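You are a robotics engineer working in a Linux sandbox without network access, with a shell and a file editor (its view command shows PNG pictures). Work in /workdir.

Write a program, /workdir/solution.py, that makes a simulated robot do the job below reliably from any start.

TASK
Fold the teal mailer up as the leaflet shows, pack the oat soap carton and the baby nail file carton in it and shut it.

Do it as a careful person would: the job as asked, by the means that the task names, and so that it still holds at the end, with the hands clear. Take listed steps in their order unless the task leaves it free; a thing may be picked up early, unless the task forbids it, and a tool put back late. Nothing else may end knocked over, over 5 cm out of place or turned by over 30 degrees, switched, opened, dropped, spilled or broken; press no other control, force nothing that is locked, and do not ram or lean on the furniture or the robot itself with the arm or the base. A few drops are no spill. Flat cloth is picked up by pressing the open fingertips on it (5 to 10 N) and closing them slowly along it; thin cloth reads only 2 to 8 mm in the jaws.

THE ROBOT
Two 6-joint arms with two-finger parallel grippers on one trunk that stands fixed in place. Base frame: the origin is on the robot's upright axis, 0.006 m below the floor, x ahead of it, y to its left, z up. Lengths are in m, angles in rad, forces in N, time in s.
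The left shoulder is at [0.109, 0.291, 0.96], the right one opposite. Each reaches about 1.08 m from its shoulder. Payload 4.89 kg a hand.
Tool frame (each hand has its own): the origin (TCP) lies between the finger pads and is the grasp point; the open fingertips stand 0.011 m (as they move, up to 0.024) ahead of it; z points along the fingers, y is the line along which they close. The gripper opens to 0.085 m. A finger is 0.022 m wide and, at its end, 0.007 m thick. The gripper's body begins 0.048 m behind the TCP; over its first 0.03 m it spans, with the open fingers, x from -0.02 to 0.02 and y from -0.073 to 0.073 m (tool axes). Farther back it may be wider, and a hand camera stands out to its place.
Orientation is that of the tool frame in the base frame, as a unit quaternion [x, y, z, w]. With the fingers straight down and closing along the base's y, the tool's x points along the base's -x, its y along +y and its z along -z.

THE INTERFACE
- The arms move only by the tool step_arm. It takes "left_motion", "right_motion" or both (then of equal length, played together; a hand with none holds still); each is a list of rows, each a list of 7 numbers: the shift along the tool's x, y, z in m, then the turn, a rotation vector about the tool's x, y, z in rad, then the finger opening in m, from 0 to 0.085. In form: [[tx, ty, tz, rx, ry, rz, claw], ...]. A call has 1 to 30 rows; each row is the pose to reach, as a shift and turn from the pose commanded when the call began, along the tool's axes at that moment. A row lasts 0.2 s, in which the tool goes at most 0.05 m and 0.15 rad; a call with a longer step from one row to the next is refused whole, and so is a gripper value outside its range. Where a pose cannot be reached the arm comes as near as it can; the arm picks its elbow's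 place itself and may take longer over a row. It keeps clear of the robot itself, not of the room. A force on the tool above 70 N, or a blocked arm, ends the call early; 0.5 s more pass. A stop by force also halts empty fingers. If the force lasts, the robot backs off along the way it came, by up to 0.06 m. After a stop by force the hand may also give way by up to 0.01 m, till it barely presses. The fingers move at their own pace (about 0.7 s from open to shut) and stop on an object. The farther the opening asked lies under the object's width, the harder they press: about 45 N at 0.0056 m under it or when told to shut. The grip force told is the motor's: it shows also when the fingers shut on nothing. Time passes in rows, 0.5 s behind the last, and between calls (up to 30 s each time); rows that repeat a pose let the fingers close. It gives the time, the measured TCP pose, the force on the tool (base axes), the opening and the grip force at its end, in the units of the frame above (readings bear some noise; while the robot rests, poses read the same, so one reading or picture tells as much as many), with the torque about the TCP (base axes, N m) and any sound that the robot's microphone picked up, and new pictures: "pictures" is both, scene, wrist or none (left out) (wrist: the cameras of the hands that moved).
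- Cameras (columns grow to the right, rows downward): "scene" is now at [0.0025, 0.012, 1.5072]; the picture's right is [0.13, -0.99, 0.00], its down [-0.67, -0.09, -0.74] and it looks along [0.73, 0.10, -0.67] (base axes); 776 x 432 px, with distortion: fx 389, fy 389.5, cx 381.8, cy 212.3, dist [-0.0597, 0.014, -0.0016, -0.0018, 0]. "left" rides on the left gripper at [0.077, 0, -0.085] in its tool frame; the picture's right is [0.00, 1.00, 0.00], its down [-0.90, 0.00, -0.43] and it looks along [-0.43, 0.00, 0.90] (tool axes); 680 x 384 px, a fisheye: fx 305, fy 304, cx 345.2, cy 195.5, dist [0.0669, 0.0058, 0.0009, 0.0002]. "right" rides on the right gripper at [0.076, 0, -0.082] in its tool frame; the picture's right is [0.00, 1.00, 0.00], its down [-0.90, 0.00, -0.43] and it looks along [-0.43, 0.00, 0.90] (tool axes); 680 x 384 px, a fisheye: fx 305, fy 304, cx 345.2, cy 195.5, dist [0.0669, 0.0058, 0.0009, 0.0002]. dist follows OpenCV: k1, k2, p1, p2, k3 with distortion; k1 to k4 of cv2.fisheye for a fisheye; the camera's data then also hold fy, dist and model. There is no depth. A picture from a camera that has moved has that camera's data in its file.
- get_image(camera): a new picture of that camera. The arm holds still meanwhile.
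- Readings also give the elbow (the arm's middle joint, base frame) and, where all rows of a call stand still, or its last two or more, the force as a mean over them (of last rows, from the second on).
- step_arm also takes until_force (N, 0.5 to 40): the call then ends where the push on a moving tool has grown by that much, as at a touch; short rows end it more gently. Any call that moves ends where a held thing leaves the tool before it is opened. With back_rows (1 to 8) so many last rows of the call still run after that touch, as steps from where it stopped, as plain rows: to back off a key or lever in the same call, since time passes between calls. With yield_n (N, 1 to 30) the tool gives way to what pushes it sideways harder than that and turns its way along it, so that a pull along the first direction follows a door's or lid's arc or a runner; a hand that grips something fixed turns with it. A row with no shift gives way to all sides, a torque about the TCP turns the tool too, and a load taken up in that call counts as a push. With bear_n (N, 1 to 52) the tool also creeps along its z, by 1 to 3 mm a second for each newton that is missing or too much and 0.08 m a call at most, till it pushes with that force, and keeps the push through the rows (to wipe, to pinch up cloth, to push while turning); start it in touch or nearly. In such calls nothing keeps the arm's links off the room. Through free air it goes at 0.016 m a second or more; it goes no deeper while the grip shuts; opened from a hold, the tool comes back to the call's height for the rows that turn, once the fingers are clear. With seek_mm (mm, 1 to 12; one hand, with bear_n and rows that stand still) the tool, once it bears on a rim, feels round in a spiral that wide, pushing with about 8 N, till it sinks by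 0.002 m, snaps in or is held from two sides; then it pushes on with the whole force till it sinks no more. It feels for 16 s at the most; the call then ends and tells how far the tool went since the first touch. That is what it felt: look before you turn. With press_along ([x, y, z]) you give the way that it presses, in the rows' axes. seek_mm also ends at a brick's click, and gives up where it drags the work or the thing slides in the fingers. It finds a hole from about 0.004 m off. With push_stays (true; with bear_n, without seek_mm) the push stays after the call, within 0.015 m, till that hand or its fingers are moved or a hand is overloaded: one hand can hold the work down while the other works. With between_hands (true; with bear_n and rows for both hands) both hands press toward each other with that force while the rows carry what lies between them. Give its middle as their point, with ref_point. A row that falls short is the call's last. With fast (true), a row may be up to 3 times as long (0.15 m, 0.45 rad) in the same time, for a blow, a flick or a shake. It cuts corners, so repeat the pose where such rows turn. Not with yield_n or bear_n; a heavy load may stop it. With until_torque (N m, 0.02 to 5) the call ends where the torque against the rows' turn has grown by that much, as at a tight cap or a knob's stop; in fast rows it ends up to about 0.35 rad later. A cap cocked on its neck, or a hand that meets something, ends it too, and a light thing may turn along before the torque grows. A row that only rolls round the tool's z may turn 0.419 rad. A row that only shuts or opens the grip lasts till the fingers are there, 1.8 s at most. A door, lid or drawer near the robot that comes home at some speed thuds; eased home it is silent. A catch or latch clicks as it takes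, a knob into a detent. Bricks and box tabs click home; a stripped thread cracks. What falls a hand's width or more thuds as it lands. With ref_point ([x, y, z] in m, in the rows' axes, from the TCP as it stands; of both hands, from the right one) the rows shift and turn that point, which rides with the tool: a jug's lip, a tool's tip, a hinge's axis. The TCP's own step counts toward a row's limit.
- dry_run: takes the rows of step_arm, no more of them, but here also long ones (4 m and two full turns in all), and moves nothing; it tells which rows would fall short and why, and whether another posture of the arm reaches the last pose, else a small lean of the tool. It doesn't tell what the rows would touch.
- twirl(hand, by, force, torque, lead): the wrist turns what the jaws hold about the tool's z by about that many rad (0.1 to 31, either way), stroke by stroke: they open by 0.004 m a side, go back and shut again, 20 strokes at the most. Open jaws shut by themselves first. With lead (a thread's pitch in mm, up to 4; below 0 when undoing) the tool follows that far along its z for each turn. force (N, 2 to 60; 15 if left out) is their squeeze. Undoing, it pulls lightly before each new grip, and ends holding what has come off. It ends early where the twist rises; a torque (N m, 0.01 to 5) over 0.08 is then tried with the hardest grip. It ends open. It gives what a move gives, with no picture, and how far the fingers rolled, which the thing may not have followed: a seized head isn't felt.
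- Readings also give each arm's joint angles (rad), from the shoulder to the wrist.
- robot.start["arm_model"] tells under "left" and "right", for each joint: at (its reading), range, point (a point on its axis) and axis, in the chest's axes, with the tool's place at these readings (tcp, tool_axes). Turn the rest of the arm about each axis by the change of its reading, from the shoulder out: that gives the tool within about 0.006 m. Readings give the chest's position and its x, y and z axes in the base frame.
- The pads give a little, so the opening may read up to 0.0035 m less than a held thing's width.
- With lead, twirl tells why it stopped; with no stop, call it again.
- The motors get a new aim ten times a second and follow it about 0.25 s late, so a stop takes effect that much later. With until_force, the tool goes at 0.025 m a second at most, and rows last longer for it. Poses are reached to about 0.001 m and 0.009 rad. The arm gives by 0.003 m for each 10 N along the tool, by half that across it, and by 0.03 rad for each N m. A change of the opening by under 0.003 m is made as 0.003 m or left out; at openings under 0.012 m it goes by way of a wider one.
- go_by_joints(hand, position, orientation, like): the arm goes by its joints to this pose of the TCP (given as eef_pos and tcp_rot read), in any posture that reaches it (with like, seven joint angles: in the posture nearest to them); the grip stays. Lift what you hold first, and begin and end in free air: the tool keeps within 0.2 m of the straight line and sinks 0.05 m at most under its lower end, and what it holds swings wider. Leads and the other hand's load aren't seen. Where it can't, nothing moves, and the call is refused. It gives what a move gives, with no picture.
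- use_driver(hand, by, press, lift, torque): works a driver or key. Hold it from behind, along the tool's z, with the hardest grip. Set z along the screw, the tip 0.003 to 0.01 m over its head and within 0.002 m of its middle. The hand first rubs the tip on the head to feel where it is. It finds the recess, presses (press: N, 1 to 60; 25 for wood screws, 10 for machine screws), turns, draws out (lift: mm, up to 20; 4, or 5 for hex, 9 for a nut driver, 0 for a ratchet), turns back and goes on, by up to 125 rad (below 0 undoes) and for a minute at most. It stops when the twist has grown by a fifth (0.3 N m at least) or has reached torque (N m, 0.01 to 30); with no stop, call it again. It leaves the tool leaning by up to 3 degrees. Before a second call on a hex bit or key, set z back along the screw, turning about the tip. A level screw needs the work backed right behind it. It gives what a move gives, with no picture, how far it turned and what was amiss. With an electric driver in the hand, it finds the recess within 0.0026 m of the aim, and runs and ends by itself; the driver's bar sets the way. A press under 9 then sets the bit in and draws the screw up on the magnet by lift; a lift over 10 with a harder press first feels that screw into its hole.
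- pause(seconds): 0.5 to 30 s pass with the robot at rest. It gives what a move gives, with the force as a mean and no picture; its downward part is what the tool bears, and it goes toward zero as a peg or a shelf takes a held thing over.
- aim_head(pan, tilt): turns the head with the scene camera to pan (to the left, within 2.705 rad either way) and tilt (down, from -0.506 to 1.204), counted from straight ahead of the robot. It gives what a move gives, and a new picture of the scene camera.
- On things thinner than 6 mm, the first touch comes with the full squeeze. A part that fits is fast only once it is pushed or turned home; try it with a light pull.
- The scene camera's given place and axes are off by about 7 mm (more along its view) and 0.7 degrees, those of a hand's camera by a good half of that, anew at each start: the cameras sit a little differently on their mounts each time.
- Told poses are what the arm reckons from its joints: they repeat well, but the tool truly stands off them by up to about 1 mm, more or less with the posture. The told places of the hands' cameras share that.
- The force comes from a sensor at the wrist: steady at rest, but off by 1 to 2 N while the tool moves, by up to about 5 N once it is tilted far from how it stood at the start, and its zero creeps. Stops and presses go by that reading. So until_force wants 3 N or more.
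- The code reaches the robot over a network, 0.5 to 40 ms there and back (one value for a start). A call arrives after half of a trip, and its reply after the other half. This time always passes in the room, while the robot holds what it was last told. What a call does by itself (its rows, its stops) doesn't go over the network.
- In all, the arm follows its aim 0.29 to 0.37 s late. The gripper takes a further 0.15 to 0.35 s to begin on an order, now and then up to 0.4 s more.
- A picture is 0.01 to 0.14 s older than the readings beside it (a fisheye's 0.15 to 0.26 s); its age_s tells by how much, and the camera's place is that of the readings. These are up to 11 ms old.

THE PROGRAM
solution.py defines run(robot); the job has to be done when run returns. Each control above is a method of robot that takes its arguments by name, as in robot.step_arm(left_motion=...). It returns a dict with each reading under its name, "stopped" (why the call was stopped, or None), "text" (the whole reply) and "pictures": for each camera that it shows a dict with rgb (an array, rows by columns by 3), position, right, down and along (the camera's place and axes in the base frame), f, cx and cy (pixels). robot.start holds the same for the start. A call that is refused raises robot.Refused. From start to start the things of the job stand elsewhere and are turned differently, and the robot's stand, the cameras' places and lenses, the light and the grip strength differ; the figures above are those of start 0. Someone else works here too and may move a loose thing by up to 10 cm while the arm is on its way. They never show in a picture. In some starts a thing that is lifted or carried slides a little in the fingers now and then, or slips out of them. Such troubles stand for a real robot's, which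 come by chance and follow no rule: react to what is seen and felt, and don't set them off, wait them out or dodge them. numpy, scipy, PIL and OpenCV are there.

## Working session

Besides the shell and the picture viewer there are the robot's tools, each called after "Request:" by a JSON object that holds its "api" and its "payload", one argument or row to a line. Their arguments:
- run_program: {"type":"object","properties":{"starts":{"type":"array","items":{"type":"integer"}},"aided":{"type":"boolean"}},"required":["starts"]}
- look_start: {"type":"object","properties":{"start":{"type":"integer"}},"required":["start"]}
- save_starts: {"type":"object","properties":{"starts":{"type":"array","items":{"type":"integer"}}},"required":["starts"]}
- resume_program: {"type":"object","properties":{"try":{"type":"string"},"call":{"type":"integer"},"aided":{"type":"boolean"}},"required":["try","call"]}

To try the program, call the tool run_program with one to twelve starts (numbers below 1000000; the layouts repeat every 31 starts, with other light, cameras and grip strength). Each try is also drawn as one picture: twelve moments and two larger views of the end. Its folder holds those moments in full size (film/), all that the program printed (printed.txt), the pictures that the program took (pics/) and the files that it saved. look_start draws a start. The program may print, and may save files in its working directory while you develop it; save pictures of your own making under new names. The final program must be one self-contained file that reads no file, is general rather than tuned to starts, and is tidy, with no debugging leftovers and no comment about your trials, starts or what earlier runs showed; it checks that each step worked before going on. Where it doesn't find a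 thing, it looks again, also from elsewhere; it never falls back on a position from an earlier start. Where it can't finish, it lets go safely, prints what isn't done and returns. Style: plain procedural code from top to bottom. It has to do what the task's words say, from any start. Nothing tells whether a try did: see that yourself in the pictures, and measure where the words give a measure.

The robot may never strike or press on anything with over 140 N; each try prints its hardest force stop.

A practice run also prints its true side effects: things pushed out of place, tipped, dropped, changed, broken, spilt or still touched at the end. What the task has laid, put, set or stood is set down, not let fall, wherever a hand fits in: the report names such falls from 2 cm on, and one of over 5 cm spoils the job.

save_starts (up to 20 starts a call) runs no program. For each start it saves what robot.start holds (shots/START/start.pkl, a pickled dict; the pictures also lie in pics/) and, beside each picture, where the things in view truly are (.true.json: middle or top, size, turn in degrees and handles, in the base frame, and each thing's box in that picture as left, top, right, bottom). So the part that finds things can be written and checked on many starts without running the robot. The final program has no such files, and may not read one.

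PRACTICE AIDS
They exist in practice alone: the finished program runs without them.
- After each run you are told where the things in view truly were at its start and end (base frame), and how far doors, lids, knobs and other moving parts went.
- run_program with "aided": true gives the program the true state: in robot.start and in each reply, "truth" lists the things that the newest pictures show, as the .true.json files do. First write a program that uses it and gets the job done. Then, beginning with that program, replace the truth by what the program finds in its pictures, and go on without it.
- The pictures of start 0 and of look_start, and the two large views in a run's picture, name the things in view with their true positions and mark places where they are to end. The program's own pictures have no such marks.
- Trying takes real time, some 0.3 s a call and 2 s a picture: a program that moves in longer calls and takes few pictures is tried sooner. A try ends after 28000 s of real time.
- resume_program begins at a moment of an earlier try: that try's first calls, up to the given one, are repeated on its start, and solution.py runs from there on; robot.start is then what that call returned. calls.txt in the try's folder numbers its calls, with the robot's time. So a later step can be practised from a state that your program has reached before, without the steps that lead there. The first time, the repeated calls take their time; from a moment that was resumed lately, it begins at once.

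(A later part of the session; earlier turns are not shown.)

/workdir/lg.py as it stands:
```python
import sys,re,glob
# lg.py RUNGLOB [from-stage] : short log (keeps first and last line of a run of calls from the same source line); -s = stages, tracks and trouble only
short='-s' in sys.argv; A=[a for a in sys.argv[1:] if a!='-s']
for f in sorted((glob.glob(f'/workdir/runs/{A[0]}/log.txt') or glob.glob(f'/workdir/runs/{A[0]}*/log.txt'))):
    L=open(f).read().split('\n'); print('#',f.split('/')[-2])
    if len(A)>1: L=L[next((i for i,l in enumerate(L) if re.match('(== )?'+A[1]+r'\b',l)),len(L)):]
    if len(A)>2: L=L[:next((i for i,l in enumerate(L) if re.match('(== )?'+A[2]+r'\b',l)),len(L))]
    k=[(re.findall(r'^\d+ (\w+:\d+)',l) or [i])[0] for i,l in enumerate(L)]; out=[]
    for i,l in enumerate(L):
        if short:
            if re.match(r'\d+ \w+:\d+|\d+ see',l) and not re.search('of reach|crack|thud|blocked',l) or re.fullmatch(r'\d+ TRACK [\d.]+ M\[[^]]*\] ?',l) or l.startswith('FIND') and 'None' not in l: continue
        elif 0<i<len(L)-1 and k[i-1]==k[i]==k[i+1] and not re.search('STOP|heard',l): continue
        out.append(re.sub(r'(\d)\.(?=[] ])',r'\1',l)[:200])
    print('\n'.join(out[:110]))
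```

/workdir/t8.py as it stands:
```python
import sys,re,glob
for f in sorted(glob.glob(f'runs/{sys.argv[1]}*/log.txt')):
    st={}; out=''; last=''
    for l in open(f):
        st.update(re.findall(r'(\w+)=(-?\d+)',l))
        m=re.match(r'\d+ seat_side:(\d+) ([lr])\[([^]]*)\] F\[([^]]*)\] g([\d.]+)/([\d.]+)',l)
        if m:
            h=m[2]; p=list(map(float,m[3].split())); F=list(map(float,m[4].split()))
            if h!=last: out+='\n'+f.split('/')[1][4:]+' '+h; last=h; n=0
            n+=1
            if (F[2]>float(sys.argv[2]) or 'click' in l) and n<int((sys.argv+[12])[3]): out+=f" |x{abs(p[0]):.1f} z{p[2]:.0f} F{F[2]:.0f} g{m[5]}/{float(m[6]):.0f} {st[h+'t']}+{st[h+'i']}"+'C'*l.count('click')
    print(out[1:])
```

Request:
{"api": "run_program", "payload": {
  "starts": [101,103,106,111,120,121,122,123,124,129],
  "aided": true
}}

```text
start 101: the program ran to its end; ended at 668 s after 369 calls; force stops 0; side effects: none; picture: runs/070_start101/film.png
truly, at the start (base frame, m): teal mailer middle [0.648, 0.282, 0.738], turned -46.0 degrees; oat soap carton middle [0.864, -0.102, 0.752], turned 56.0 degrees; teal mailer inside top [0.651, 0.285, 0.74], turned -46.0 degrees; baby nail file carton middle [0.922, -0.017, 0.75], turned 56.0 degrees; teal mailer left front ear middle [0.506, 0.306, 0.738], turned to -0.0 degrees (shut 90.0, open 0.0); teal mailer left wall top middle [0.538, 0.398, 0.738], turned to -0.0 degrees (shut 90.0, open 0.0); teal mailer left outer wall middle [0.562, 0.373, 0.738], turned to 0.0 degrees (shut 90.0, open 0.0); teal mailer left inner wall middle [0.514, 0.423, 0.738], turned to -0.0 degrees (shut 90.0, open 0.0); teal mailer left back ear middle [0.631, 0.425, 0.738], turned to 0.0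 degrees (shut 90.0, open 0.0); teal mailer front wall middle [0.585, 0.222, 0.738], turned to -0.0 degrees (shut 90.0, open 0.0); teal mailer back wall middle [0.712, 0.343, 0.738], turned to -0.0 degrees (shut 90.0, open 0.0); teal mailer left lid wing middle [0.702, 0.479, 0.738], turned to 0.0 degrees (shut 90.0, open 0.0); teal mailer right front ear middle [0.665, 0.139, 0.738], turned to -0.0 degrees (shut 90.0, open 0.0); teal mailer lid middle [0.774, 0.403, 0.738], turned to -0.0 degrees (shut 90.0, open 0.0); teal mailer right outer wall middle [0.735, 0.192, 0.738], turned to 0.0 degrees (shut 90.0, open 0.0); teal mailer right back ear middle [0.79, 0.259, 0.738], turned to 0.0 degrees (shut 90.0, open 0.0)
truly, at the end (base frame, m): teal mailer middle [0.671, 0.277, 0.738], turned -78.0 degrees; teal mailer left wall top middle [0.652, 0.365, 0.802], turned to 85.4 degrees (shut 90.0, open 0.0); teal mailer right wall top middle [0.689, 0.188, 0.802], turned to 80.3 degrees (shut 90.0, open 0.0); teal mailer left outer wall middle [0.652, 0.368, 0.77], turned to 89.6 degrees (shut 90.0, open 0.0); teal mailer right outer wall middle [0.69, 0.185, 0.77], turned to 89.7 degrees (shut 90.0, open 0.0); teal mailer left inner wall middle [0.653, 0.361, 0.771], turned to 94.0 degrees (shut 90.0, open 0.0); teal mailer right inner wall middle [0.688, 0.191, 0.772], turned to 100.0 degrees (shut 90.0, open 0.0); teal mailer lid middle [0.671, 0.277, 0.799], turned to 91.2 degrees (shut 90.0, open 0.0); teal mailer front wall middle [0.615, 0.265, 0.77], turned to 89.2 degrees (shut 90.0, open 0.0); gift tray middle [0.893, -0.06, 0.742], turned 56.0 degrees
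truly, parts that move: teal mailer left front ear turns from 90 (shut) to 0 (open) degrees: -0 at the start, -0 to 143.6 on the way, 89.5 at the end; teal mailer left wall top turns from 90 (shut) to 0 (open) degrees: -0 at the start, -0.2 to 86.7 on the way, 85.4 at the end; teal mailer left outer wall turns from 90 (shut) to 0 (open) degrees: 0 at the start, 0 to 90.5 on the way, 89.6 at the end; teal mailer left inner wall turns from 90 (shut) to 0 (open) degrees: -0 at the start, -0 to 140.9 on the way, 94 at the end; teal mailer left back ear turns from 90 (shut) to 0 (open) degrees: 0 at the start, -1.9 to 143.6 on the way, 89.5 at the end; teal mailer front wall turns from 90 (shut) to 0 (open) degrees: -0 at the start, -0 to 129.1 on the way, 89.2 at the end; teal mailer back wall turns from 90 (shut) to 0 (open) degrees: -0 at the start, -0 to 135 on the way, 91.1 at the end; teal mailer left lid wing turns from 90 (shut) to 0 (open) degrees: 0 at the start, 0 to 95.5 on the way, 89 at the end

start 103: the program ran to its end; ended at 758 s after 422 calls; force stops 0; side effects: none; picture: runs/070_start103/film.png
truly, at the start (base frame, m): teal mailer middle [0.776, 0.308, 0.744], turned -67.0 degrees; oat soap carton middle [0.872, -0.063, 0.756], turned -90.0 degrees; teal mailer inside top [0.78, 0.31, 0.746], turned -67.0 degrees; baby nail file carton middle [0.871, -0.167, 0.755], turned -90.0 degrees; teal mailer left front ear middle [0.651, 0.379, 0.744], turned to -0.0 degrees (shut 90.0, open 0.0); teal mailer left outer wall middle [0.726, 0.423, 0.744], turned to 0.0 degrees (shut 90.0, open 0.0); teal mailer left wall top middle [0.712, 0.455, 0.744], turned to -0.0 degrees (shut 90.0, open 0.0); teal mailer front wall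 middle [0.696, 0.273, 0.744], turned to -0.0 degrees (shut 90.0, open 0.0); teal mailer left inner wall middle [0.699, 0.486, 0.744], turned to -0.0 degrees (shut 90.0, open 0.0); teal mailer left back ear middle [0.81, 0.448, 0.744], turned to 0.0 degrees (shut 90.0, open 0.0); teal mailer back wall middle [0.857, 0.343, 0.744], turned to -0.0 degrees (shut 90.0, open 0.0); teal mailer right front ear middle [0.742, 0.168, 0.744], turned to -0.0 degrees (shut 90.0, open 0.0); gift tray middle [0.871, -0.115, 0.747], turned -90.0 degrees; teal mailer right outer wall middle [0.826, 0.194, 0.744], turned to 0.0 degrees (shut 90.0, open 0.0); teal mailer left lid wing middle [0.894, 0.474, 0.744], turned to 0.0 degrees (shut 90.0, open 0.0); teal mailer lid middle [0.936, 0.378, 0.744], turned to -0.0 degrees (shut 90.0, open 0.0)
truly, at the end (base frame, m): teal mailer middle [0.854, 0.268, 0.744], turned -98.0 degrees; oat soap carton middle [0.833, 0.231, 0.756], turned -99.0 degrees; baby nail file carton middle [0.853, 0.303, 0.754], turned -99.0 degrees; teal mailer left lid wing middle [0.861, 0.35, 0.812], turned to 88.4 degrees (shut 90.0, open 0.0); teal mailer left wall top middle [0.867, 0.357, 0.807], turned to 93.6 degrees (shut 90.0, open 0.0); teal mailer right wall top middle [0.841, 0.179, 0.808], turned to 85.6 degrees (shut 90.0, open 0.0); teal mailer right lid wing middle [0.838, 0.187, 0.812], turned to 88.4 degrees (shut 90.0, open 0.0); teal mailer left outer wall middle [0.868, 0.36, 0.776], turned to 89.6 degrees (shut 90.0, open 0.0); teal mailer right outer wall middle [0.841, 0.175, 0.776], turned to 89.6 degrees (shut 90.0, open 0.0); teal mailer tuck flap middle [0.786, 0.278, 0.85], turned to 43.1 degrees (shut 90.0, open 0.0); teal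 mailer lid middle [0.86, 0.267, 0.833], turned to 61.2 degrees (shut 90.0, open 0.0); teal mailer front wall middle [0.799, 0.276, 0.775], turned to 90.8 degrees (shut 90.0, open 0.0); gift tray middle [0.871, -0.115, 0.747], turned -90.0 degrees
truly, parts that move: teal mailer left front ear turns from 90 (shut) to 0 (open) degrees: -0 at the start, -0 to 144.1 on the way, 89.5 at the end; teal mailer left outer wall turns from 90 (shut) to 0 (open) degrees: 0 at the start, 0 to 90.5 on the way, 89.6 at the end; teal mailer left wall top turns from 90 (shut) to 0 (open) degrees: -0 at the start, -0.3 to 95.1 on the way, 93.6 at the end; teal mailer front wall turns from 90 (shut) to 0 (open) degrees: -0 at the start, -0 to 130.2 on the way, 90.8 at the end; teal mailer left inner wall turns from 90 (shut) to 0 (open) degrees: -0 at the start, -0 to 140.4 on the way, 85.7 at the end; teal mailer left back ear turns from 90 (shut) to 0 (open) degrees: 0 at the start, 0 to 143.1 on the way, 89.5 at the end; teal mailer back wall turns from 90 (shut) to 0 (open) degrees: -0 at the start, -0 to 126.1 on the way, 91.1 at the end; teal mailer right front ear turns from 90 (shut) to 0 (open) degrees: -0 at the start, -0 to 141.6 on the way, 89.5 at the end

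start 106: the program ran to its end; ended at 639 s after 354 calls; force stops 0; side effects: none; picture: runs/070_start106/film.png
truly, at the start (base frame, m): teal mailer middle [0.708, 0.298, 0.749], turned -90.0 degrees; oat soap carton middle [0.974, 0.016, 0.761], turned 156.0 degrees; teal mailer inside top [0.712, 0.298, 0.75], turned -90.0 degrees; baby nail file carton middle [0.891, 0.053, 0.76], turned 156.0 degrees; teal mailer left front ear middle [0.622, 0.413, 0.749], turned to -0.0 degrees (shut 90.0, open 0.0); teal mailer left outer wall middle [0.709, 0.423, 0.749], turned to 0.0 degrees (shut 90.0, open 0.0); teal mailer left wall top middle [0.709, 0.458, 0.749], turned to -0.0 degrees (shut 90.0, open 0.0); teal mailer left inner wall middle [0.709, 0.492, 0.749], turned to -0.0 degrees (shut 90.0, open 0.0); teal mailer front wall middle [0.62, 0.298, 0.749], turned to -0.0 degrees (shut 90.0, open 0.0); teal mailer left back ear middle [0.795, 0.412, 0.749], turned to 0.0 degrees (shut 90.0, open 0.0); teal mailer right front ear middle [0.621, 0.183, 0.749], turned to -0.0 degrees (shut 90.0, open 0.0); teal mailer back wall middle [0.796, 0.297, 0.749], turned to -0.0 degrees (shut 90.0, open 0.0); teal mailer right outer wall middle [0.708, 0.173, 0.749], turned to 0.0 degrees (shut 90.0, open 0.0); teal mailer left lid wing middle [0.883, 0.402, 0.749], turned to 0.0 degrees (shut 90.0, open 0.0); teal mailer right wall top middle [0.708, 0.138, 0.749], turned to -0.0 degrees (shut 90.0, open 0.0); teal mailer right back ear middle [0.794, 0.182, 0.749], turned to 0.0 degrees (shut 90.0, open 0.0)
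truly, at the end (base frame, m): teal mailer middle [0.715, 0.286, 0.749], turned -86.0 degrees; teal mailer right wall top middle [0.722, 0.196, 0.812], turned to 80.3 degrees (shut 90.0, open 0.0); teal mailer left wall top middle [0.708, 0.376, 0.812], turned to 79.1 degrees (shut 90.0, open 0.0); teal mailer right outer wall middle [0.723, 0.193, 0.78], turned to 89.7 degrees (shut 90.0, open 0.0); teal mailer left outer wall middle [0.708, 0.379, 0.78], turned to 89.7 degrees (shut 90.0, open 0.0); teal mailer right lid wing middle [0.723, 0.204, 0.786], turned to 87.9 degrees (shut 90.0, open 0.0); teal mailer right inner wall middle [0.722, 0.199, 0.782], turned to 100.0 degrees (shut 90.0, open 0.0); teal mailer left inner wall middle [0.709, 0.372, 0.782], turned to 100.1 degrees (shut 90.0, open 0.0); teal mailer lid middle [0.716, 0.286, 0.809], turned to 91.3 degrees (shut 90.0, open 0.0); teal mailer front wall middle [0.659, 0.282, 0.78], turned to 89.3 degrees (shut 90.0, open 0.0); teal mailer tuck flap middle [0.662, 0.282, 0.779], turned to 88.3 degrees (shut 90.0, open 0.0); gift tray middle [0.932, 0.035, 0.752], turned 156.0 degrees
truly, parts that move: teal mailer left front ear turns from 90 (shut) to 0 (open) degrees: -0 at the start, -0 to 144.4 on the way, 89.5 at the end; teal mailer left outer wall turns from 90 (shut) to 0 (open) degrees: 0 at the start, 0 to 90.5 on the way, 89.7 at the end; teal mailer left wall top turns from 90 (shut) to 0 (open) degrees: -0 at the start, -0.3 to 80.4 on the way, 79.1 at the end; teal mailer left inner wall turns from 90 (shut) to 0 (open) degrees: -0 at the start, -0 to 140.7 on the way, 100.1 at the end; teal mailer front wall turns from 90 (shut) to 0 (open) degrees: -0 at the start, -0 to 129.4 on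 the way, 89.3 at the end; teal mailer left back ear turns from 90 (shut) to 0 (open) degrees: 0 at the start, 0 to 143.4 on the way, 89.5 at the end; teal mailer right front ear turns from 90 (shut) to 0 (open) degrees: -0 at the start, -0 to 141.7 on the way, 89.5 at the end; teal mailer back wall turns from 90 (shut) to 0 (open) degrees: -0 at the start, -0 to 129.3 on the way, 91 at the end

start 111: the program ran to its end; ended at 635 s after 350 calls; force stops 1, the hardest at 70 N; side effects: none; picture: runs/070_start111/film.png
truly, at the start (base frame, m): teal mailer middle [0.695, 0.365, 0.736], turned -64.0 degrees; oat soap carton middle [0.804, -0.039, 0.748], turned 33.0 degrees; teal mailer inside top [0.698, 0.367, 0.737], turned -64.0 degrees; baby nail file carton middle [0.885, 0.013, 0.747], turned 33.0 degrees; teal mailer left front ear middle [0.567, 0.431, 0.736], turned to -0.0 degrees (shut 90.0, open 0.0); teal mailer front wall middle [0.616, 0.327, 0.736], turned to -0.0 degrees (shut 90.0, open 0.0); teal mailer left outer wall middle [0.64, 0.478, 0.736], turned to 0.0 degrees (shut 90.0, open 0.0); teal mailer left wall top middle [0.625, 0.509, 0.736], turned to -0.0 degrees (shut 90.0, open 0.0); teal mailer left inner wall middle [0.61, 0.54, 0.736], turned to -0.0 degrees (shut 90.0, open 0.0); teal mailer right front ear middle [0.667, 0.224, 0.736], turned to -0.0 degrees (shut 90.0, open 0.0); teal mailer left back ear middle [0.723, 0.507, 0.736], turned to 0.0 degrees (shut 90.0, open 0.0); teal mailer back wall middle [0.774, 0.404, 0.736], turned to -0.0 degrees (shut 90.0, open 0.0); teal mailer right outer wall middle [0.749, 0.253, 0.736], turned to 0.0 degrees (shut 90.0, open 0.0); teal mailer right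 wall top middle [0.764, 0.221, 0.736], turned to -0.0 degrees (shut 90.0, open 0.0); teal mailer right back ear middle [0.823, 0.299, 0.736], turned to 0.0 degrees (shut 90.0, open 0.0); teal mailer right inner wall middle [0.779, 0.191, 0.736], turned to -0.0 degrees (shut 90.0, open 0.0)
truly, at the end (base frame, m): teal mailer middle [0.679, 0.243, 0.736], turned -89.0 degrees; teal mailer right wall top middle [0.681, 0.153, 0.799], turned to 80.7 degrees (shut 90.0, open 0.0); teal mailer left wall top middle [0.677, 0.333, 0.799], turned to 93.4 degrees (shut 90.0, open 0.0); teal mailer right outer wall middle [0.681, 0.15, 0.767], turned to 89.7 degrees (shut 90.0, open 0.0); teal mailer left outer wall middle [0.677, 0.337, 0.767], turned to 89.6 degrees (shut 90.0, open 0.0); teal mailer right lid wing middle [0.682, 0.16, 0.773], turned to 87.9 degrees (shut 90.0, open 0.0); teal mailer right inner wall middle [0.681, 0.156, 0.769], turned to 99.6 degrees (shut 90.0, open 0.0); teal mailer left inner wall middle [0.677, 0.33, 0.767], turned to 86.1 degrees (shut 90.0, open 0.0); teal mailer lid middle [0.679, 0.243, 0.796], turned to 91.2 degrees (shut 90.0, open 0.0); teal mailer front wall middle [0.622, 0.242, 0.767], turned to 89.2 degrees (shut 90.0, open 0.0); gift tray middle [0.844, -0.013, 0.739], turned 33.0 degrees
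truly, parts that move: teal mailer left front ear turns from 90 (shut) to 0 (open) degrees: -0 at the start, -0 to 144.6 on the way, 89.5 at the end; teal mailer front wall turns from 90 (shut) to 0 (open) degrees: -0 at the start, -0 to 129.3 on the way, 89.2 at the end; teal mailer left outer wall turns from 90 (shut) to 0 (open) degrees: 0 at the start, 0 to 90.6 on the way, 89.6 at the end; teal mailer left wall top turns from 90 (shut) to 0 (open) degrees: -0 at the start, -0.4 to 95 on the way, 93.4 at the end; teal mailer left inner wall turns from 90 (shut) to 0 (open) degrees: -0 at the start, -0 to 141 on the way, 86.1 at the end; teal mailer right front ear turns from 90 (shut) to 0 (open) degrees: -0 at the start, -0 to 142.2 on the way, 89.5 at the end; teal mailer left back ear turns from 90 (shut) to 0 (open) degrees: 0 at the start, 0 to 144 on the way, 89.5 at the end; teal mailer back wall turns from 90 (shut) to 0 (open) degrees: -0 at the start, -0 to 132.7 on the way, 91.2 at the end

start 120: the program ran to its end; ended at 670 s after 360 calls; force stops 0; side effects: none; picture: runs/070_start120/film.png
truly, at the start (base frame, m): teal mailer middle [0.792, 0.249, 0.749], turned -49.0 degrees; oat soap carton middle [1.019, -0.081, 0.763], turned 109.0 degrees; teal mailer inside top [0.795, 0.251, 0.751], turned -49.0 degrees; baby nail file carton middle [0.989, 0.006, 0.761], turned 109.0 degrees; teal mailer left inner wall middle [0.664, 0.395, 0.749], turned to -0.0 degrees (shut 90.0, open 0.0); teal mailer left wall top middle [0.687, 0.369, 0.749], turned to -0.0 degrees (shut 90.0, open 0.0); teal mailer left outer wall middle [0.71, 0.343, 0.749], turned to 0.0 degrees (shut 90.0, open 0.0); teal mailer left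 back ear middle [0.781, 0.392, 0.749], turned to 0.0 degrees (shut 90.0, open 0.0); teal mailer left front ear middle [0.651, 0.278, 0.749], turned to -0.0 degrees (shut 90.0, open 0.0); teal mailer left lid wing middle [0.854, 0.443, 0.749], turned to 0.0 degrees (shut 90.0, open 0.0); teal mailer back wall middle [0.858, 0.307, 0.749], turned to -0.0 degrees (shut 90.0, open 0.0); teal mailer front wall middle [0.726, 0.191, 0.749], turned to -0.0 degrees (shut 90.0, open 0.0); teal mailer lid middle [0.923, 0.364, 0.749], turned to -0.0 degrees (shut 90.0, open 0.0)
truly, at the end (base frame, m): teal mailer middle [0.758, 0.17, 0.749], turned -75.0 degrees; teal mailer right wall top middle [0.781, 0.083, 0.813], turned to 80.6 degrees (shut 90.0, open 0.0); teal mailer left wall top middle [0.735, 0.257, 0.812], turned to 92.4 degrees (shut 90.0, open 0.0); teal mailer right outer wall middle [0.782, 0.08, 0.781], turned to 89.7 degrees (shut 90.0, open 0.0); teal mailer right inner wall middle [0.78, 0.086, 0.782], turned to 99.8 degrees (shut 90.0, open 0.0); teal mailer left outer wall middle [0.734, 0.261, 0.781], turned to 89.6 degrees (shut 90.0, open 0.0); teal mailer left inner wall middle [0.736, 0.254, 0.781], turned to 87.3 degrees (shut 90.0, open 0.0); teal mailer lid middle [0.758, 0.17, 0.81], turned to 91.2 degrees (shut 90.0, open 0.0); teal mailer front wall middle [0.703, 0.156, 0.78], turned to 89.2 degrees (shut 90.0, open 0.0); gift tray middle [1.006, -0.04, 0.752], turned 109.0 degrees
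truly, parts that move: teal mailer left inner wall turns from 90 (shut) to 0 (open) degrees: -0 at the start, -0 to 142.6 on the way, 87.3 at the end; teal mailer left wall top turns from 90 (shut) to 0 (open) degrees: -0 at the start, -0.2 to 94.3 on the way, 92.4 at the end; teal mailer left outer wall turns from 90 (shut) to 0 (open) degrees: 0 at the start, 0 to 90.5 on the way, 89.6 at the end; teal mailer left back ear turns from 90 (shut) to 0 (open) degrees: 0 at the start, -1.6 to 143.7 on the way, 89.5 at the end; teal mailer left front ear turns from 90 (shut) to 0 (open) degrees: -0 at the start, -0 to 145.6 on the way, 89.5 at the end; teal mailer left lid wing turns from 90 (shut) to 0 (open) degrees: 0 at the start, 0 to 95.1 on the way, 88.6 at the end; teal mailer back wall turns from 90 (shut) to 0 (open) degrees: -0 at the start, -0 to 135.2 on the way, 91.2 at the end; teal mailer front wall turns from 90 (shut) to 0 (open) degrees: -0 at the start, -0 to 132.7 on the way, 89.2 at the end

start 121: the program ran to its end; ended at 664 s after 361 calls; force stops 0; side effects: none; picture: runs/070_start121/film.png
truly, at the start (base frame, m): teal mailer middle [0.737, 0.194, 0.739], turned -114.0 degrees; oat soap carton middle [0.891, -0.16, 0.753], turned -2.0 degrees; teal mailer inside top [0.741, 0.192, 0.74], turned -114.0 degrees; baby nail file carton middle [0.984, -0.164, 0.751], turned -2.0 degrees; teal mailer front wall middle [0.657, 0.229, 0.739], turned to -0.0 degrees (shut 90.0, open 0.0); teal mailer left front ear middle [0.705, 0.334, 0.739], turned to -0.0 degrees (shut 90.0, open 0.0); gift tray middle [0.937, -0.162, 0.742], turned -2.0 degrees; teal mailer right front ear middle [0.612, 0.124, 0.739],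 turned to -0.0 degrees (shut 90.0, open 0.0); teal mailer left outer wall middle [0.788, 0.308, 0.739], turned to 0.0 degrees (shut 90.0, open 0.0); teal mailer left wall top middle [0.802, 0.34, 0.739], turned to -0.0 degrees (shut 90.0, open 0.0); teal mailer left inner wall middle [0.816, 0.371, 0.739], turned to -0.0 degrees (shut 90.0, open 0.0); teal mailer right inner wall middle [0.659, 0.016, 0.739], turned to -0.0 degrees (shut 90.0, open 0.0); teal mailer right outer wall middle [0.687, 0.08, 0.739], turned to 0.0 degrees (shut 90.0, open 0.0); teal mailer right wall top middle [0.673, 0.048, 0.739], turned to -0.0 degrees (shut 90.0, open 0.0); teal mailer back wall middle [0.818, 0.158, 0.739], turned to -0.0 degrees (shut 90.0, open 0.0); teal mailer left back ear middle [0.863, 0.264, 0.739], turned to 0.0 degrees (shut 90.0, open 0.0)
truly, at the end (base frame, m): teal mailer middle [0.725, 0.168, 0.739], turned -85.0 degrees; teal mailer right wall top middle [0.732, 0.078, 0.802], turned to 80.8 degrees (shut 90.0, open 0.0); teal mailer left wall top middle [0.717, 0.258, 0.802], turned to 93.1 degrees (shut 90.0, open 0.0); teal mailer right outer wall middle [0.733, 0.075, 0.771], turned to 89.7 degrees (shut 90.0, open 0.0); teal mailer left outer wall middle [0.717, 0.261, 0.771], turned to 89.6 degrees (shut 90.0, open 0.0); teal mailer right lid wing middle [0.733, 0.086, 0.776], turned to 88.2 degrees (shut 90.0, open 0.0); teal mailer right inner wall middle [0.732, 0.082, 0.772], turned to 99.2 degrees (shut 90.0, open 0.0); teal mailer left inner wall middle [0.718, 0.255, 0.771], turned to 86.8 degrees (shut 90.0, open 0.0); teal mailer lid middle [0.725, 0.168, 0.8], turned to 91.2 degrees (shut 90.0, open 0.0); teal mailer front wall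 middle [0.668, 0.163, 0.77], turned to 89.2 degrees (shut 90.0, open 0.0); gift tray middle [0.937, -0.162, 0.742], turned -2.0 degrees
truly, parts that move: teal mailer front wall turns from 90 (shut) to 0 (open) degrees: -0 at the start, -0 to 132.9 on the way, 89.2 at the end; teal mailer left front ear turns from 90 (shut) to 0 (open) degrees: -0 at the start, -0 to 143.6 on the way, 89.5 at the end; teal mailer right front ear turns from 90 (shut) to 0 (open) degrees: -0 at the start, -0 to 142.6 on the way, 89.5 at the end; teal mailer left outer wall turns from 90 (shut) to 0 (open) degrees: 0 at the start, 0 to 90.5 on the way, 89.6 at the end; teal mailer left wall top turns from 90 (shut) to 0 (open) degrees: -0 at the start, -0.3 to 95.1 on the way, 93.1 at the end; teal mailer left inner wall turns from 90 (shut) to 0 (open) degrees: -0 at the start, -0 to 140.2 on the way, 86.8 at the end; teal mailer right inner wall turns from 90 (shut) to 0 (open) degrees: -0 at the start, -0 to 140.8 on the way, 99.2 at the end; teal mailer right outer wall turns from 90 (shut) to 0 (open) degrees: 0 at the start, 0 to 90.5 on the way, 89.7 at the end

start 122: the program ran to its end; ended at 618 s after 328 calls; force stops 0; side effects: gift box lid is still touched; gift box flap is still touched; gift box right side is still touched; gift box right roll is still touched; picture: runs/070_start122/film.png
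truly, at the start (base frame, m): teal mailer middle [0.656, 0.2, 0.746], turned -66.0 degrees; oat soap carton middle [0.791, -0.163, 0.759], turned -43.0 degrees; teal mailer inside top [0.659, 0.201, 0.748], turned -66.0 degrees; baby nail file carton middle [0.857, -0.225, 0.758], turned -43.0 degrees; teal mailer left inner wall middle [0.576, 0.377, 0.746], turned to -0.0 degrees (shut 90.0, open 0.0); teal mailer left wall top middle [0.59, 0.345, 0.746], turned to -0.0 degrees (shut 90.0, open 0.0); teal mailer left back ear middle [0.688, 0.34, 0.746], turned to 0.0 degrees (shut 90.0, open 0.0); teal mailer left outer wall middle [0.604, 0.314, 0.746], turned to 0.0 degrees (shut 90.0, open 0.0); teal mailer left lid wing middle [0.772, 0.367, 0.746], turned to 0.0 degrees (shut 90.0, open 0.0); teal mailer left front ear middle [0.53, 0.269, 0.746], turned to -0.0 degrees (shut 90.0, open 0.0); teal mailer back wall middle [0.736, 0.236, 0.746], turned to -0.0 degrees (shut 90.0, open 0.0); teal mailer lid middle [0.815, 0.271, 0.746], turned to -0.0 degrees (shut 90.0, open 0.0); teal mailer front wall middle [0.576, 0.164, 0.746], turned to -0.0 degrees (shut 90.0, open 0.0); teal mailer right front ear middle [0.624, 0.059, 0.746], turned to -0.0 degrees (shut 90.0, open 0.0); teal mailer tuck flap middle [0.89, 0.305, 0.746], turned to -0.0 degrees (shut 90.0, open 0.0); teal mailer right inner wall middle [0.735, 0.023, 0.746], turned to -0.0 degrees (shut 90.0, open 0.0)
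truly, at the end (base frame, m): teal mailer middle [0.652, 0.206, 0.746], turned -90.0 degrees; oat soap carton middle [0.662, 0.232, 0.758], turned -89.0 degrees; teal mailer inside top [0.656, 0.206, 0.748], turned -90.0 degrees; baby nail file carton middle [0.657, 0.172, 0.757], turned -89.0 degrees; teal mailer right wall top middle [0.653, 0.117, 0.81], turned to 79.6 degrees (shut 90.0, open 0.0); teal mailer right outer wall middle [0.653, 0.113, 0.778], turned to 90.4 degrees (shut 90.0, open 0.0); teal mailer tuck flap middle [0.615, 0.206, 0.888], turned to 70.9 degrees (shut 90.0, open 0.0); teal mailer right lid wing middle [0.656, 0.124, 0.84], turned to 88.3 degrees (shut 90.0, open 0.0); teal mailer lid middle [0.674, 0.207, 0.853], turned to 35.9 degrees (shut 90.0, open 0.0); teal mailer left lid wing middle [0.655, 0.29, 0.84], turned to 87.0 degrees (shut 90.0, open 0.0); teal mailer back wall middle [0.708, 0.207, 0.778], turned to 91.2 degrees (shut 90.0, open 0.0); teal mailer front wall middle [0.595, 0.206, 0.778], turned to 89.5 degrees (shut 90.0, open 0.0); teal mailer left wall top middle [0.651, 0.297, 0.809], turned to 93.1 degrees (shut 90.0, open 0.0); teal mailer left inner wall middle [0.651, 0.293, 0.778], turned to 86.2 degrees (shut 90.0, open 0.0); teal mailer left outer wall middle [0.651, 0.3, 0.778], turned to 89.6 degrees (shut 90.0, open 0.0); gift tray middle [0.824, -0.194, 0.75], turned -43.0 degrees
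truly, parts that move: teal mailer left inner wall turns from 90 (shut) to 0 (open) degrees: -0 at the start, -0 to 140.5 on the way, 86.2 at the end; teal mailer left wall top turns from 90 (shut) to 0 (open) degrees: -0 at the start, -0.2 to 95.1 on the way, 93.1 at the end; teal mailer left back ear turns from 90 (shut) to 0 (open) degrees: 0 at the start, 0 to 142.8 on the way, 89.5 at the end; teal mailer left outer wall turns from 90 (shut) to 0 (open) degrees: 0 at the start, 0 to 90.5 on the way, 89.6 at the end; teal mailer left lid wing turns from 90 (shut) to 0 (open) degrees: 0 at the start, 0 to 94 on the way, 87 at the end; teal mailer left front ear turns from 90 (shut) to 0 (open) degrees: -0 at the start, -0 to 143.8 on the way, 89.5 at the end; teal mailer back wall turns from 90 (shut) to 0 (open) degrees: -0 at the start, -0 to 126 on the way, 91.2 at the end; teal mailer lid turns from 90 (shut) to 0 (open) degrees: -0 at the start, -61.4 to 35.9 on the way, 35.9 at the end

start 123: the program ran to its end; ended at 670 s after 359 calls; force stops 0; side effects: none; picture: runs/070_start123/film.png
truly, at the start (base frame, m): teal mailer middle [0.729, 0.426, 0.733], turned -107.0 degrees; oat soap carton middle [0.897, 0.058, 0.746], turned 140.0 degrees; teal mailer inside top [0.733, 0.425, 0.735], turned -107.0 degrees; baby nail file carton middle [0.827, 0.117, 0.744], turned 140.0 degrees; teal mailer right front ear middle [0.612, 0.343, 0.733], turned to -0.0 degrees (shut 90.0, open 0.0); teal mailer front wall middle [0.645, 0.453, 0.733], turned to -0.0 degrees (shut 90.0, open 0.0); teal mailer left front ear middle [0.68, 0.562, 0.733], turned to -0.0 degrees (shut 90.0, open 0.0); teal mailer right outer wall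 middle [0.692, 0.307, 0.733], turned to 0.0 degrees (shut 90.0, open 0.0); teal mailer right wall top middle [0.681, 0.274, 0.733], turned to -0.0 degrees (shut 90.0, open 0.0); teal mailer right inner wall middle [0.671, 0.241, 0.733], turned to -0.0 degrees (shut 90.0, open 0.0); teal mailer left outer wall middle [0.766, 0.546, 0.733], turned to 0.0 degrees (shut 90.0, open 0.0); teal mailer left wall top middle [0.777, 0.579, 0.733], turned to -0.0 degrees (shut 90.0, open 0.0); teal mailer right back ear middle [0.777, 0.291, 0.733], turned to 0.0 degrees (shut 90.0, open 0.0); teal mailer back wall middle [0.813, 0.4, 0.733], turned to -0.0 degrees (shut 90.0, open 0.0); teal mailer left inner wall middle [0.787, 0.612, 0.733], turned to -0.0 degrees (shut 90.0, open 0.0)
truly, at the end (base frame, m): teal mailer middle [0.707, 0.367, 0.733], turned -95.0 degrees; teal mailer right wall top middle [0.699, 0.277, 0.797], turned to 79.2 degrees (shut 90.0, open 0.0); teal mailer left wall top middle [0.715, 0.457, 0.796], turned to 93.6 degrees (shut 90.0, open 0.0); teal mailer right outer wall middle [0.699, 0.274, 0.765], turned to 89.7 degrees (shut 90.0, open 0.0); teal mailer left outer wall middle [0.715, 0.461, 0.765], turned to 89.6 degrees (shut 90.0, open 0.0); teal mailer right lid wing middle [0.701, 0.285, 0.771], turned to 88.6 degrees (shut 90.0, open 0.0); teal mailer right inner wall middle [0.7, 0.281, 0.766], turned to 100.4 degrees (shut 90.0, open 0.0); teal mailer left inner wall middle [0.714, 0.453, 0.765], turned to 85.7 degrees (shut 90.0, open 0.0); teal mailer lid middle [0.707, 0.367, 0.794], turned to 91.3 degrees (shut 90.0, open 0.0); teal mailer front wall middle [0.65, 0.372, 0.764], turned to 89.3 degrees (shut 90.0, open 0.0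); gift tray middle [0.862, 0.088, 0.736], turned 140.0 degrees
truly, parts that move: teal mailer right front ear turns from 90 (shut) to 0 (open) degrees: -0 at the start, -0 to 141.5 on the way, 89.5 at the end; teal mailer front wall turns from 90 (shut) to 0 (open) degrees: -0 at the start, -0 to 126.2 on the way, 89.3 at the end; teal mailer left front ear turns from 90 (shut) to 0 (open) degrees: -0 at the start, -0 to 142.7 on the way, 89.5 at the end; teal mailer right outer wall turns from 90 (shut) to 0 (open) degrees: 0 at the start, 0 to 90.5 on the way, 89.7 at the end; teal mailer right wall top turns from 90 (shut) to 0 (open) degrees: -0 at the start, -0.3 to 80.1 on the way, 79.2 at the end; teal mailer right inner wall turns from 90 (shut) to 0 (open) degrees: -0 at the start, -0 to 139.9 on the way, 100.4 at the end; teal mailer left outer wall turns from 90 (shut) to 0 (open) degrees: 0 at the start, 0 to 90.5 on the way, 89.6 at the end; teal mailer left wall top turns from 90 (shut) to 0 (open) degrees: -0 at the start, -0.3 to 95 on the way, 93.6 at the end

start 124: the program ran to its end; ended at 490 s after 272 calls; force stops 0; side effects: none; picture: runs/070_start124/film.png
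truly, at the start (base frame, m): teal mailer middle [0.777, 0.3, 0.748], turned -110.0 degrees; oat soap carton middle [0.978, 0.012, 0.76], turned -155.0 degrees; teal mailer inside top [0.781, 0.298, 0.749], turned -110.0 degrees; baby nail file carton middle [0.887, -0.03, 0.759], turned -155.0 degrees; teal mailer left front ear middle [0.736, 0.438, 0.748], turned to -0.0 degrees (shut 90.0, open 0.0); teal mailer front wall middle [0.695, 0.33, 0.748], turned to -0.0 degrees (shut 90.0, open 0.0); teal mailer right front ear middle [0.656, 0.222, 0.748], turned to -0.0 degrees (shut 90.0, open 0.0); teal mailer left outer wall middle [0.821, 0.417, 0.748], turned to 0.0 degrees (shut 90.0, open 0.0); teal mailer left wall top middle [0.833, 0.45, 0.748], turned to -0.0 degrees (shut 90.0, open 0.0); teal mailer left inner wall middle [0.845, 0.482, 0.748], turned to -0.0 degrees (shut 90.0, open 0.0); teal mailer right outer wall middle [0.734, 0.183, 0.748], turned to 0.0 degrees (shut 90.0, open 0.0); teal mailer left back ear middle [0.898, 0.377, 0.748], turned to 0.0 degrees (shut 90.0, open 0.0); teal mailer right wall top middle [0.722, 0.15, 0.748], turned to -0.0 degrees (shut 90.0, open 0.0); teal mailer right inner wall middle [0.71, 0.118, 0.748], turned to -0.0 degrees (shut 90.0, open 0.0); teal mailer back wall middle [0.86, 0.269, 0.748], turned to -0.0 degrees (shut 90.0, open 0.0)
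truly, at the end (base frame, m): teal mailer middle [0.744, 0.223, 0.748], turned -79.0 degrees; oat soap carton middle [1.005, 0.009, 0.76], turned -159.0 degrees; teal mailer inside top [0.748, 0.224, 0.749], turned -79.0 degrees; baby nail file carton middle [0.75, 0.256, 0.759], turned -80.0 degrees; teal mailer right lid wing middle [0.85, 0.136, 0.856], turned to -0.2 degrees (shut 90.0, open 0.0); teal mailer left wall top middle [0.727, 0.311, 0.81], turned to 93.6 degrees (shut 90.0, open 0.0); gift tray middle [0.959, -0.009, 0.751], turned -159.0 degrees; teal mailer left lid wing middle [0.803, 0.339, 0.862], turned to 26.7 degrees (shut 90.0, open 0.0); teal mailer left outer wall middle [0.726, 0.315, 0.779], turned to 89.6 degrees (shut 90.0, open 0.0); teal mailer left inner wall middle [0.728, 0.308, 0.779], turned to 85.7 degrees (shut 90.0, open 0.0); teal mailer left back ear middle [0.758, 0.317, 0.778], turned to 89.5 degrees (shut 90.0, open 0.0); teal mailer right wall top middle [0.761, 0.134, 0.811], turned to 79.1 degrees (shut 90.0, open 0.0); teal mailer right outer wall middle [0.761, 0.131, 0.779], turned to 89.7 degrees (shut 90.0, open 0.0); teal mailer right inner wall middle [0.76, 0.138, 0.781], turned to 100.1 degrees (shut 90.0, open 0.0); teal mailer front wall middle [0.688, 0.212, 0.779], turned to 89.3 degrees (shut 90.0, open 0.0); teal mailer lid middle [0.83, 0.239, 0.856], turned to -34.2 degrees (shut 90.0, open 0.0)
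truly, parts that move: teal mailer left front ear turns from 90 (shut) to 0 (open) degrees: -0 at the start, -0 to 146.1 on the way, 89.5 at the end; teal mailer front wall turns from 90 (shut) to 0 (open) degrees: -0 at the start, -0 to 114.6 on the way, 89.3 at the end; teal mailer right front ear turns from 90 (shut) to 0 (open) degrees: -0 at the start, -0 to 143.6 on the way, 89.5 at the end; teal mailer left outer wall turns from 90 (shut) to 0 (open) degrees: 0 at the start, 0 to 90.4 on the way, 89.6 at the end; teal mailer left wall top turns from 90 (shut) to 0 (open) degrees: -0 at the start, -0.3 to 95.1 on the way, 93.6 at the end; teal mailer left inner wall turns from 90 (shut) to 0 (open) degrees: -0 at the start, -0 to 140.6 on the way, 85.7 at the end; teal mailer right outer wall turns from 90 (shut) to 0 (open) degrees: 0 at the start, 0 to 90.5 on the way, 89.7 at the end; teal mailer left back ear turns from 90 (shut) to 0 (open) degrees: 0 at the start, 0 to 144.9 on the way, 89.5 at the end

start 129: the program ran to its end; ended at 666 s after 361 calls; force stops 0; side effects: none; picture: runs/070_start129/film.png
truly, at the start (base frame, m): teal mailer middle [0.609, 0.355, 0.748], turned -38.0 degrees; oat soap carton middle [0.732, 0.027, 0.761], turned -41.0 degrees; teal mailer inside top [0.611, 0.358, 0.75], turned -38.0 degrees; baby nail file carton middle [0.802, -0.034, 0.761], turned -41.0 degrees; teal mailer left wall top middle [0.483, 0.454, 0.748], turned to -0.0 degrees (shut 90.0, open 0.0); teal mailer left inner wall middle [0.457, 0.476, 0.748], turned to -0.0 degrees (shut 90.0, open 0.0); teal mailer left outer wall middle [0.511, 0.433, 0.748], turned to 0.0 degrees (shut 90.0, open 0.0); teal mailer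 left back ear middle [0.572, 0.494, 0.748], turned to 0.0 degrees (shut 90.0, open 0.0); teal mailer left front ear middle [0.465, 0.358, 0.748], turned to -0.0 degrees (shut 90.0, open 0.0); teal mailer left lid wing middle [0.635, 0.557, 0.748], turned to 0.0 degrees (shut 90.0, open 0.0); teal mailer back wall middle [0.664, 0.424, 0.748], turned to -0.0 degrees (shut 90.0, open 0.0); teal mailer lid middle [0.717, 0.492, 0.748], turned to -0.0 degrees (shut 90.0, open 0.0); teal mailer front wall middle [0.554, 0.286, 0.748], turned to -0.0 degrees (shut 90.0, open 0.0); gift tray middle [0.767, -0.003, 0.752], turned -41.0 degrees; teal mailer tuck flap middle [0.768, 0.557, 0.748], turned to -0.0 degrees (shut 90.0, open 0.0); teal mailer right back ear middle [0.753, 0.352, 0.748], turned to 0.0 degrees (shut 90.0, open 0.0)
truly, at the end (base frame, m): teal mailer middle [0.677, 0.32, 0.748], turned -77.0 degrees; teal mailer right wall top middle [0.697, 0.232, 0.812], turned to 80.7 degrees (shut 90.0, open 0.0); teal mailer left wall top middle [0.657, 0.408, 0.812], turned to 79.8 degrees (shut 90.0, open 0.0); teal mailer right outer wall middle [0.697, 0.229, 0.78], turned to 89.7 degrees (shut 90.0, open 0.0); teal mailer left outer wall middle [0.657, 0.411, 0.78], turned to 89.6 degrees (shut 90.0, open 0.0); teal mailer right inner wall middle [0.696, 0.235, 0.781], turned to 99.6 degrees (shut 90.0, open 0.0); teal mailer left inner wall middle [0.658, 0.405, 0.782], turned to 99.5 degrees (shut 90.0, open 0.0); gift tray middle [0.767, -0.003, 0.752], turned -41.0 degrees; teal mailer lid middle [0.677, 0.32, 0.809], turned to 91.3 degrees (shut 90.0, open 0.0); teal mailer front wall middle [0.621, 0.308, 0.78], turned to 89.3 degrees (shut 90.0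, open 0.0)
truly, parts that move: teal mailer left wall top turns from 90 (shut) to 0 (open) degrees: -0 at the start, -0.3 to 81.1 on the way, 79.8 at the end; teal mailer left inner wall turns from 90 (shut) to 0 (open) degrees: -0 at the start, -0 to 140 on the way, 99.5 at the end; teal mailer left outer wall turns from 90 (shut) to 0 (open) degrees: 0 at the start, 0 to 90.5 on the way, 89.6 at the end; teal mailer left back ear turns from 90 (shut) to 0 (open) degrees: 0 at the start, -0.1 to 143.7 on the way, 89.5 at the end; teal mailer left front ear turns from 90 (shut) to 0 (open) degrees: -0 at the start, -0 to 144 on the way, 89.5 at the end; teal mailer left lid wing turns from 90 (shut) to 0 (open) degrees: 0 at the start, 0 to 93.5 on the way, 89 at the end; teal mailer back wall turns from 90 (shut) to 0 (open) degrees: -0 at the start, -0 to 133.4 on the way, 91 at the end; teal mailer lid turns from 90 (shut) to 0 (open) degrees: -0 at the start, -69.2 to 91.3 on the way, 91.3 at the end
```

```bash
cd /workdir && python lg.py 070 -s | grep -v "^== \(place\|walls\|sides\|pack\|flaps\)" | grep -v "TRACK" | cut -c1-200; python t8.py 070 36 | cut -c1-260
```

```text
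# 070_start101
51 fold_back_wall:886 l[-93.5 42.1 119.4] F[2.5 6.6 8.1] g3.3/56.0 left hand out of reach, : row 14 (row 14: joint 4 at its end (1 is at the shoulder); short by 0.009 m and 0.07 rad) M[-1.1 -2 0.8 0.8
52 fold_back_wall:886 l[-93.6 42.1 119.4] F[2.4 6.8 7.9] g3.3/56.4 left hand out of reach, : row 1 (row 1: joint 4 at its end (1 is at the shoulder); short by 0.009 m and 0.052 rad) 
53 fold_back_wall:886 l[-93.6 42 119.5] F[3 6 9.1] g3.3/56.0 left hand out of reach, : row 1 (row 1: joint 4 at its end (1 is at the shoulder); short by 0.009 m and 0.052 rad) 
54 fold_back_wall:886 l[-93.7 41.1 119.5] F[3.5 6.5 9 ] g3.3/56.7 left hand out of reach, : row 1 (row 1: joint 4 at its end (1 is at the shoulder); short by 0.009 m and 0.052 rad) 
55 fold_back_wall:886 l[-93.7 41.1 119.5] F[3.2 6.4 9 ] g3.3/56.1 left hand out of reach, : row 1 (row 1: joint 4 at its end (1 is at the shoulder); short by 0.009 m and 0.052 rad) 
56 fold_back_wall:886 l[-93.8 41 119.4] F[5.5 6 9.4] g3.0/56.7 left hand out of reach, : row 1 (row 1: joint 4 at its end (1 is at the shoulder); short by 0.009 m and 0.052 rad) 
57 fold_back_wall:886 l[-93.8 41 119.6] F[5.5 5.7 9.1] g3.0/56.0 left hand out of reach, : row 1 (row 1: joint 4 at its end (1 is at the shoulder); short by 0.009 m and 0.052 rad) 
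SLID [-0.1 -0.5 -0.2]
SLID [0 -1.8 0.5]
SLID [0.5 0.1 -0.2]
SLID [0.8 -1 1 ]
== home @337 t=610 real=852
== END @369 t=668 real=965

# 070_start103
SLID [0 0.7 -0.5]
SLID [0 0.7 -0.5]
SLID [-0.8 -0.2 0.2]
SLID [0.3 0.2 -1.2]
== home @329 t=605 real=860
FAILED home Trouble('the lid is not shut with its flaps inside')

# 070_start106
232 reach_round:1204 l[251.5 156.7 139.6] F[-0.1 0.3 -0.4] g68.3/0.0 left hand out of reach, : row 13 (row 13: joint 3 at its end (1 is at the shoulder); short by 0.004 m and 0.0 rad) 
233 reach_round:1204 l[251.2 156.6 140.3] F[-0.7 0.4 -0.6] g68.3/0.1 left hand out of reach, : row 1 (row 1: joint 3 at its end (1 is at the shoulder); short by 0.003 m and 0.0 rad) 
235 reach_round:1204 l[251.8 156.2 140.5] F[-1 0.6 -0.4] g68.3/0.0 left hand out of reach, : row 1 (row 1: joint 3 at its end (1 is at the shoulder); short by 0.003 m and 0.0 rad) 
236 reach_round:1204 l[252 156.8 140.2] F[0.2 0.4 0.6] g68.3/0.1 left hand out of reach, : row 1 (row 1: joint 3 at its end (1 is at the shoulder); short by 0.003 m and 0.017 rad) 
SLID [-0.3 -0.2 -0.2]
SLID [-0.5 -0.2 -0.5]
SLID [0.7 -0.4 0 ]
SLID [1.2 -0.5 0.5]
== home @322 t=584 real=823
== END @354 t=639 real=921

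# 070_start111
SLID [-0.2 0.3 0.2]
SLID [0.2 -0 0.2]
SLID [-0.3 -0.2 0.2]
SLID [-0.8 -0.9 0.8]
== home @318 t=578 real=815
== END @350 t=634 real=916

# 070_start120
SLID [-0.2 -1 1 ]
SLID [-0.1 -0.2 1 ]
SLID [0.1 -0.8 0.8]
SLID [-0.1 -0.5 0 ]
== home @328 t=611 real=840
== END @360 t=670 real=943

# 070_start121
SLID [1 0.2 1.5]
SLID [1.7 -1.1 1.8]
SLID [0.5 -0 1 ]
SLID [0.9 -1.3 1.8]
== home @328 t=603 real=815
== END @361 t=664 real=922

# 070_start122
SLID [-0.3 -0.2 0 ]
SLID [0 0 0]
SLID [-0 -0.2 0.5]
SLID [0.1 -1.5 0.2]
== home @312 t=594 real=842
FAILED home Trouble('the right hand does not bear on the mailer')

# 070_start123
SLID [-1 0.3 -0.5]
SLID [-0.7 1.1 -1 ]
267 reach_round:1204 l[311.3 187.4 141.7] F[0.1 0.1 -0.3] g68.9/0.1 left hand out of reach, : row 14 (row 14: joint 3 at its end (1 is at the shoulder); short by 0.005 m and 0.017 rad) 
268 reach_round:1204 l[313.1 187.5 140.5] F[-0.3 -0.3 0.1] g68.9/0.1 left hand out of reach, : row 1 (row 1: joint 3 at its end (1 is at the shoulder); short by 0.004 m and 0.0 rad) 
269 reach_round:1204 l[313.8 187.5 140.3] F[-0.4 -0.2 0.2] g68.9/0.1 left hand out of reach, : row 1 (row 1: joint 3 at its end (1 is at the shoulder); short by 0.003 m and 0.0 rad) 
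SLID [-0.3 -0.5 0.5]
SLID [-1 -0.2 -1.5]
== home @327 t=613 real=849
== END @359 t=670 real=952

# 070_start124
SLID [-0.8 -0.1 1 ]
SLID [-0.3 -1.7 1 ]
FAILED pack Trouble('the oat soap carton is out of reach')

# 070_start129
53 fold_back_wall:886 l[-95.9 51.5 118.7] F[0.4 0.5 -3.3] g2.9/30.5 left hand out of reach, : row 13 (row 13: joint 4 at its end (1 is at the shoulder); short by 0.003 m and 0.017 rad) M[-0.2 0.2 0.4 
54 fold_back_wall:886 l[-95.9 51.4 118.7] F[0.4 0.4 -3.8] g2.9/30.6 left hand out of reach, : row 1 (row 1: joint 4 at its end (1 is at the shoulder); short by 0.019 m and 0.122 rad) 
55 fold_back_wall:886 l[-96 51.1 118.7] F[0.6 0.4 -3.3] g2.9/30.6 left hand out of reach, : row 1 (row 1: joint 4 at its end (1 is at the shoulder); short by 0.018 m and 0.122 rad) 
56 fold_back_wall:886 l[-96.3 50 118.9] F[1.1 0.4 -6.9] g3.2/30.2 left hand out of reach, : row 1 (row 1: joint 4 at its end (1 is at the shoulder); short by 0.018 m and 0.122 rad) 
57 fold_back_wall:886 l[-96.2 50 118.9] F[0.9 0.7 -7.1] g3.2/30.4 left hand out of reach, : row 1 (row 1: joint 4 at its end (1 is at the shoulder); short by 0.017 m and 0.122 rad) 
58 fold_back_wall:886 l[-96.4 49.8 118.8] F[0.9 0.5 -6.7] g3.2/30.6 left hand out of reach, : row 1 (row 1: joint 4 at its end (1 is at the shoulder); short by 0.017 m and 0.122 rad) 
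59 fold_back_wall:886 l[-96.5 49.6 118.9] F[0.7 0.2 -7.2] g3.2/30.9 left hand out of reach, : row 1 (row 1: joint 4 at its end (1 is at the shoulder); short by 0.017 m and 0.122 rad) 
60 fold_back_wall:886 l[-96.6 49.5 118.9] F[0.6 0.2 -7.2] g3.2/30.4 left hand out of reach, : row 1 (row 1: joint 4 at its end (1 is at the shoulder); short by 0.017 m and 0.122 rad) 
61 fold_back_wall:886 l[-96.3 47.7 118.8] F[1.2 1.2 -6.8] g3.2/30.7 left hand out of reach, : row 1 (row 1: joint 4 at its end (1 is at the shoulder); short by 0.004 m and 0.017 rad) back=87 lid=-3
SLID [0.4 -0.4 0.2]
SLID [-0.1 -1.3 0.2]
SLID [-0.1 -0.5 1.2]
SLID [0.3 0.2 1 ]
== home @329 t=609 real=868
== END @361 t=666 real=970

start101 l |x90.2 z17 F37 g9.6/8 87+94CC
start101 r |x91.4 z19 F38 g9.6/21 80+100CC
start103 l |x91.4 z18 F43 g10.0/5 70+110 |x91.4 z17 F50 g12.4/0 70+108 |x91.5 z16 F58 g12.4/0 72+108 |x91.7 z14 F63 g12.4/0 95+85CC
start103 r |x91.6 z17 F1 g10.0/4 87+93CC
start106 l |x90.1 z18 F26 g10.1/7 80+100CC
start106 r |x91.6 z18 F28 g9.5/6 80+100CC
start111 l |x90.5 z18 F38 g9.5/5 68+112 |x90.4 z18 F47 g9.5/6 68+112 |x90.0 z16 F56 g12.3/0 72+108 |x89.8 z14 F59 g12.3/0 95+85CC
start111 r |x91.0 z17 F31 g9.5/7 81+100CC
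start120 l |x91.5 z22 F40 g9.2/25 60+120 |x90.2 z16 F38 g12.0/0 94+86CC
start120 r |x91.9 z19 F36 g9.6/11 81+100CC
start121 l |x91.1 z20 F39 g9.2/10 59+120 |x90.9 z19 F46 g9.7/10 68+112 |x90.8 z14 F49 g11.5/0 95+85CC
start121 r |x90.6 z17 F35 g9.7/6 81+99CC
start122 l |x91.8 z17 F45 g10.1/8 70+110 |x91.3 z14 F49 g12.3/1 95+85CC
start122 r |x91.3 z17 F20 g10.1/7 81+99CC
start123 l |x89.8 z22 F37 g9.2/22 61+120 |x89.8 z22 F43 g9.2/22 64+116 |x90.7 z14 F39 g12.4/0 95+85CC
start123 r |x91.4 z20 F36 g9.7/13 80+100CC
start124 l |x90.5 z20 F36 g9.7/27 62+118 |x90.6 z19 F43 g9.7/28 75+105 |x90.0 z15 F48 g11.5/0 95+85CC
start124 r |x92.1 z18 F32 g9.7/6 80+100CC
start129 l |x91.0 z16 F25 g10.0/5 81+99CC
start129 r |x91.0 z16 F28 g9.6/5 81+99CC
```

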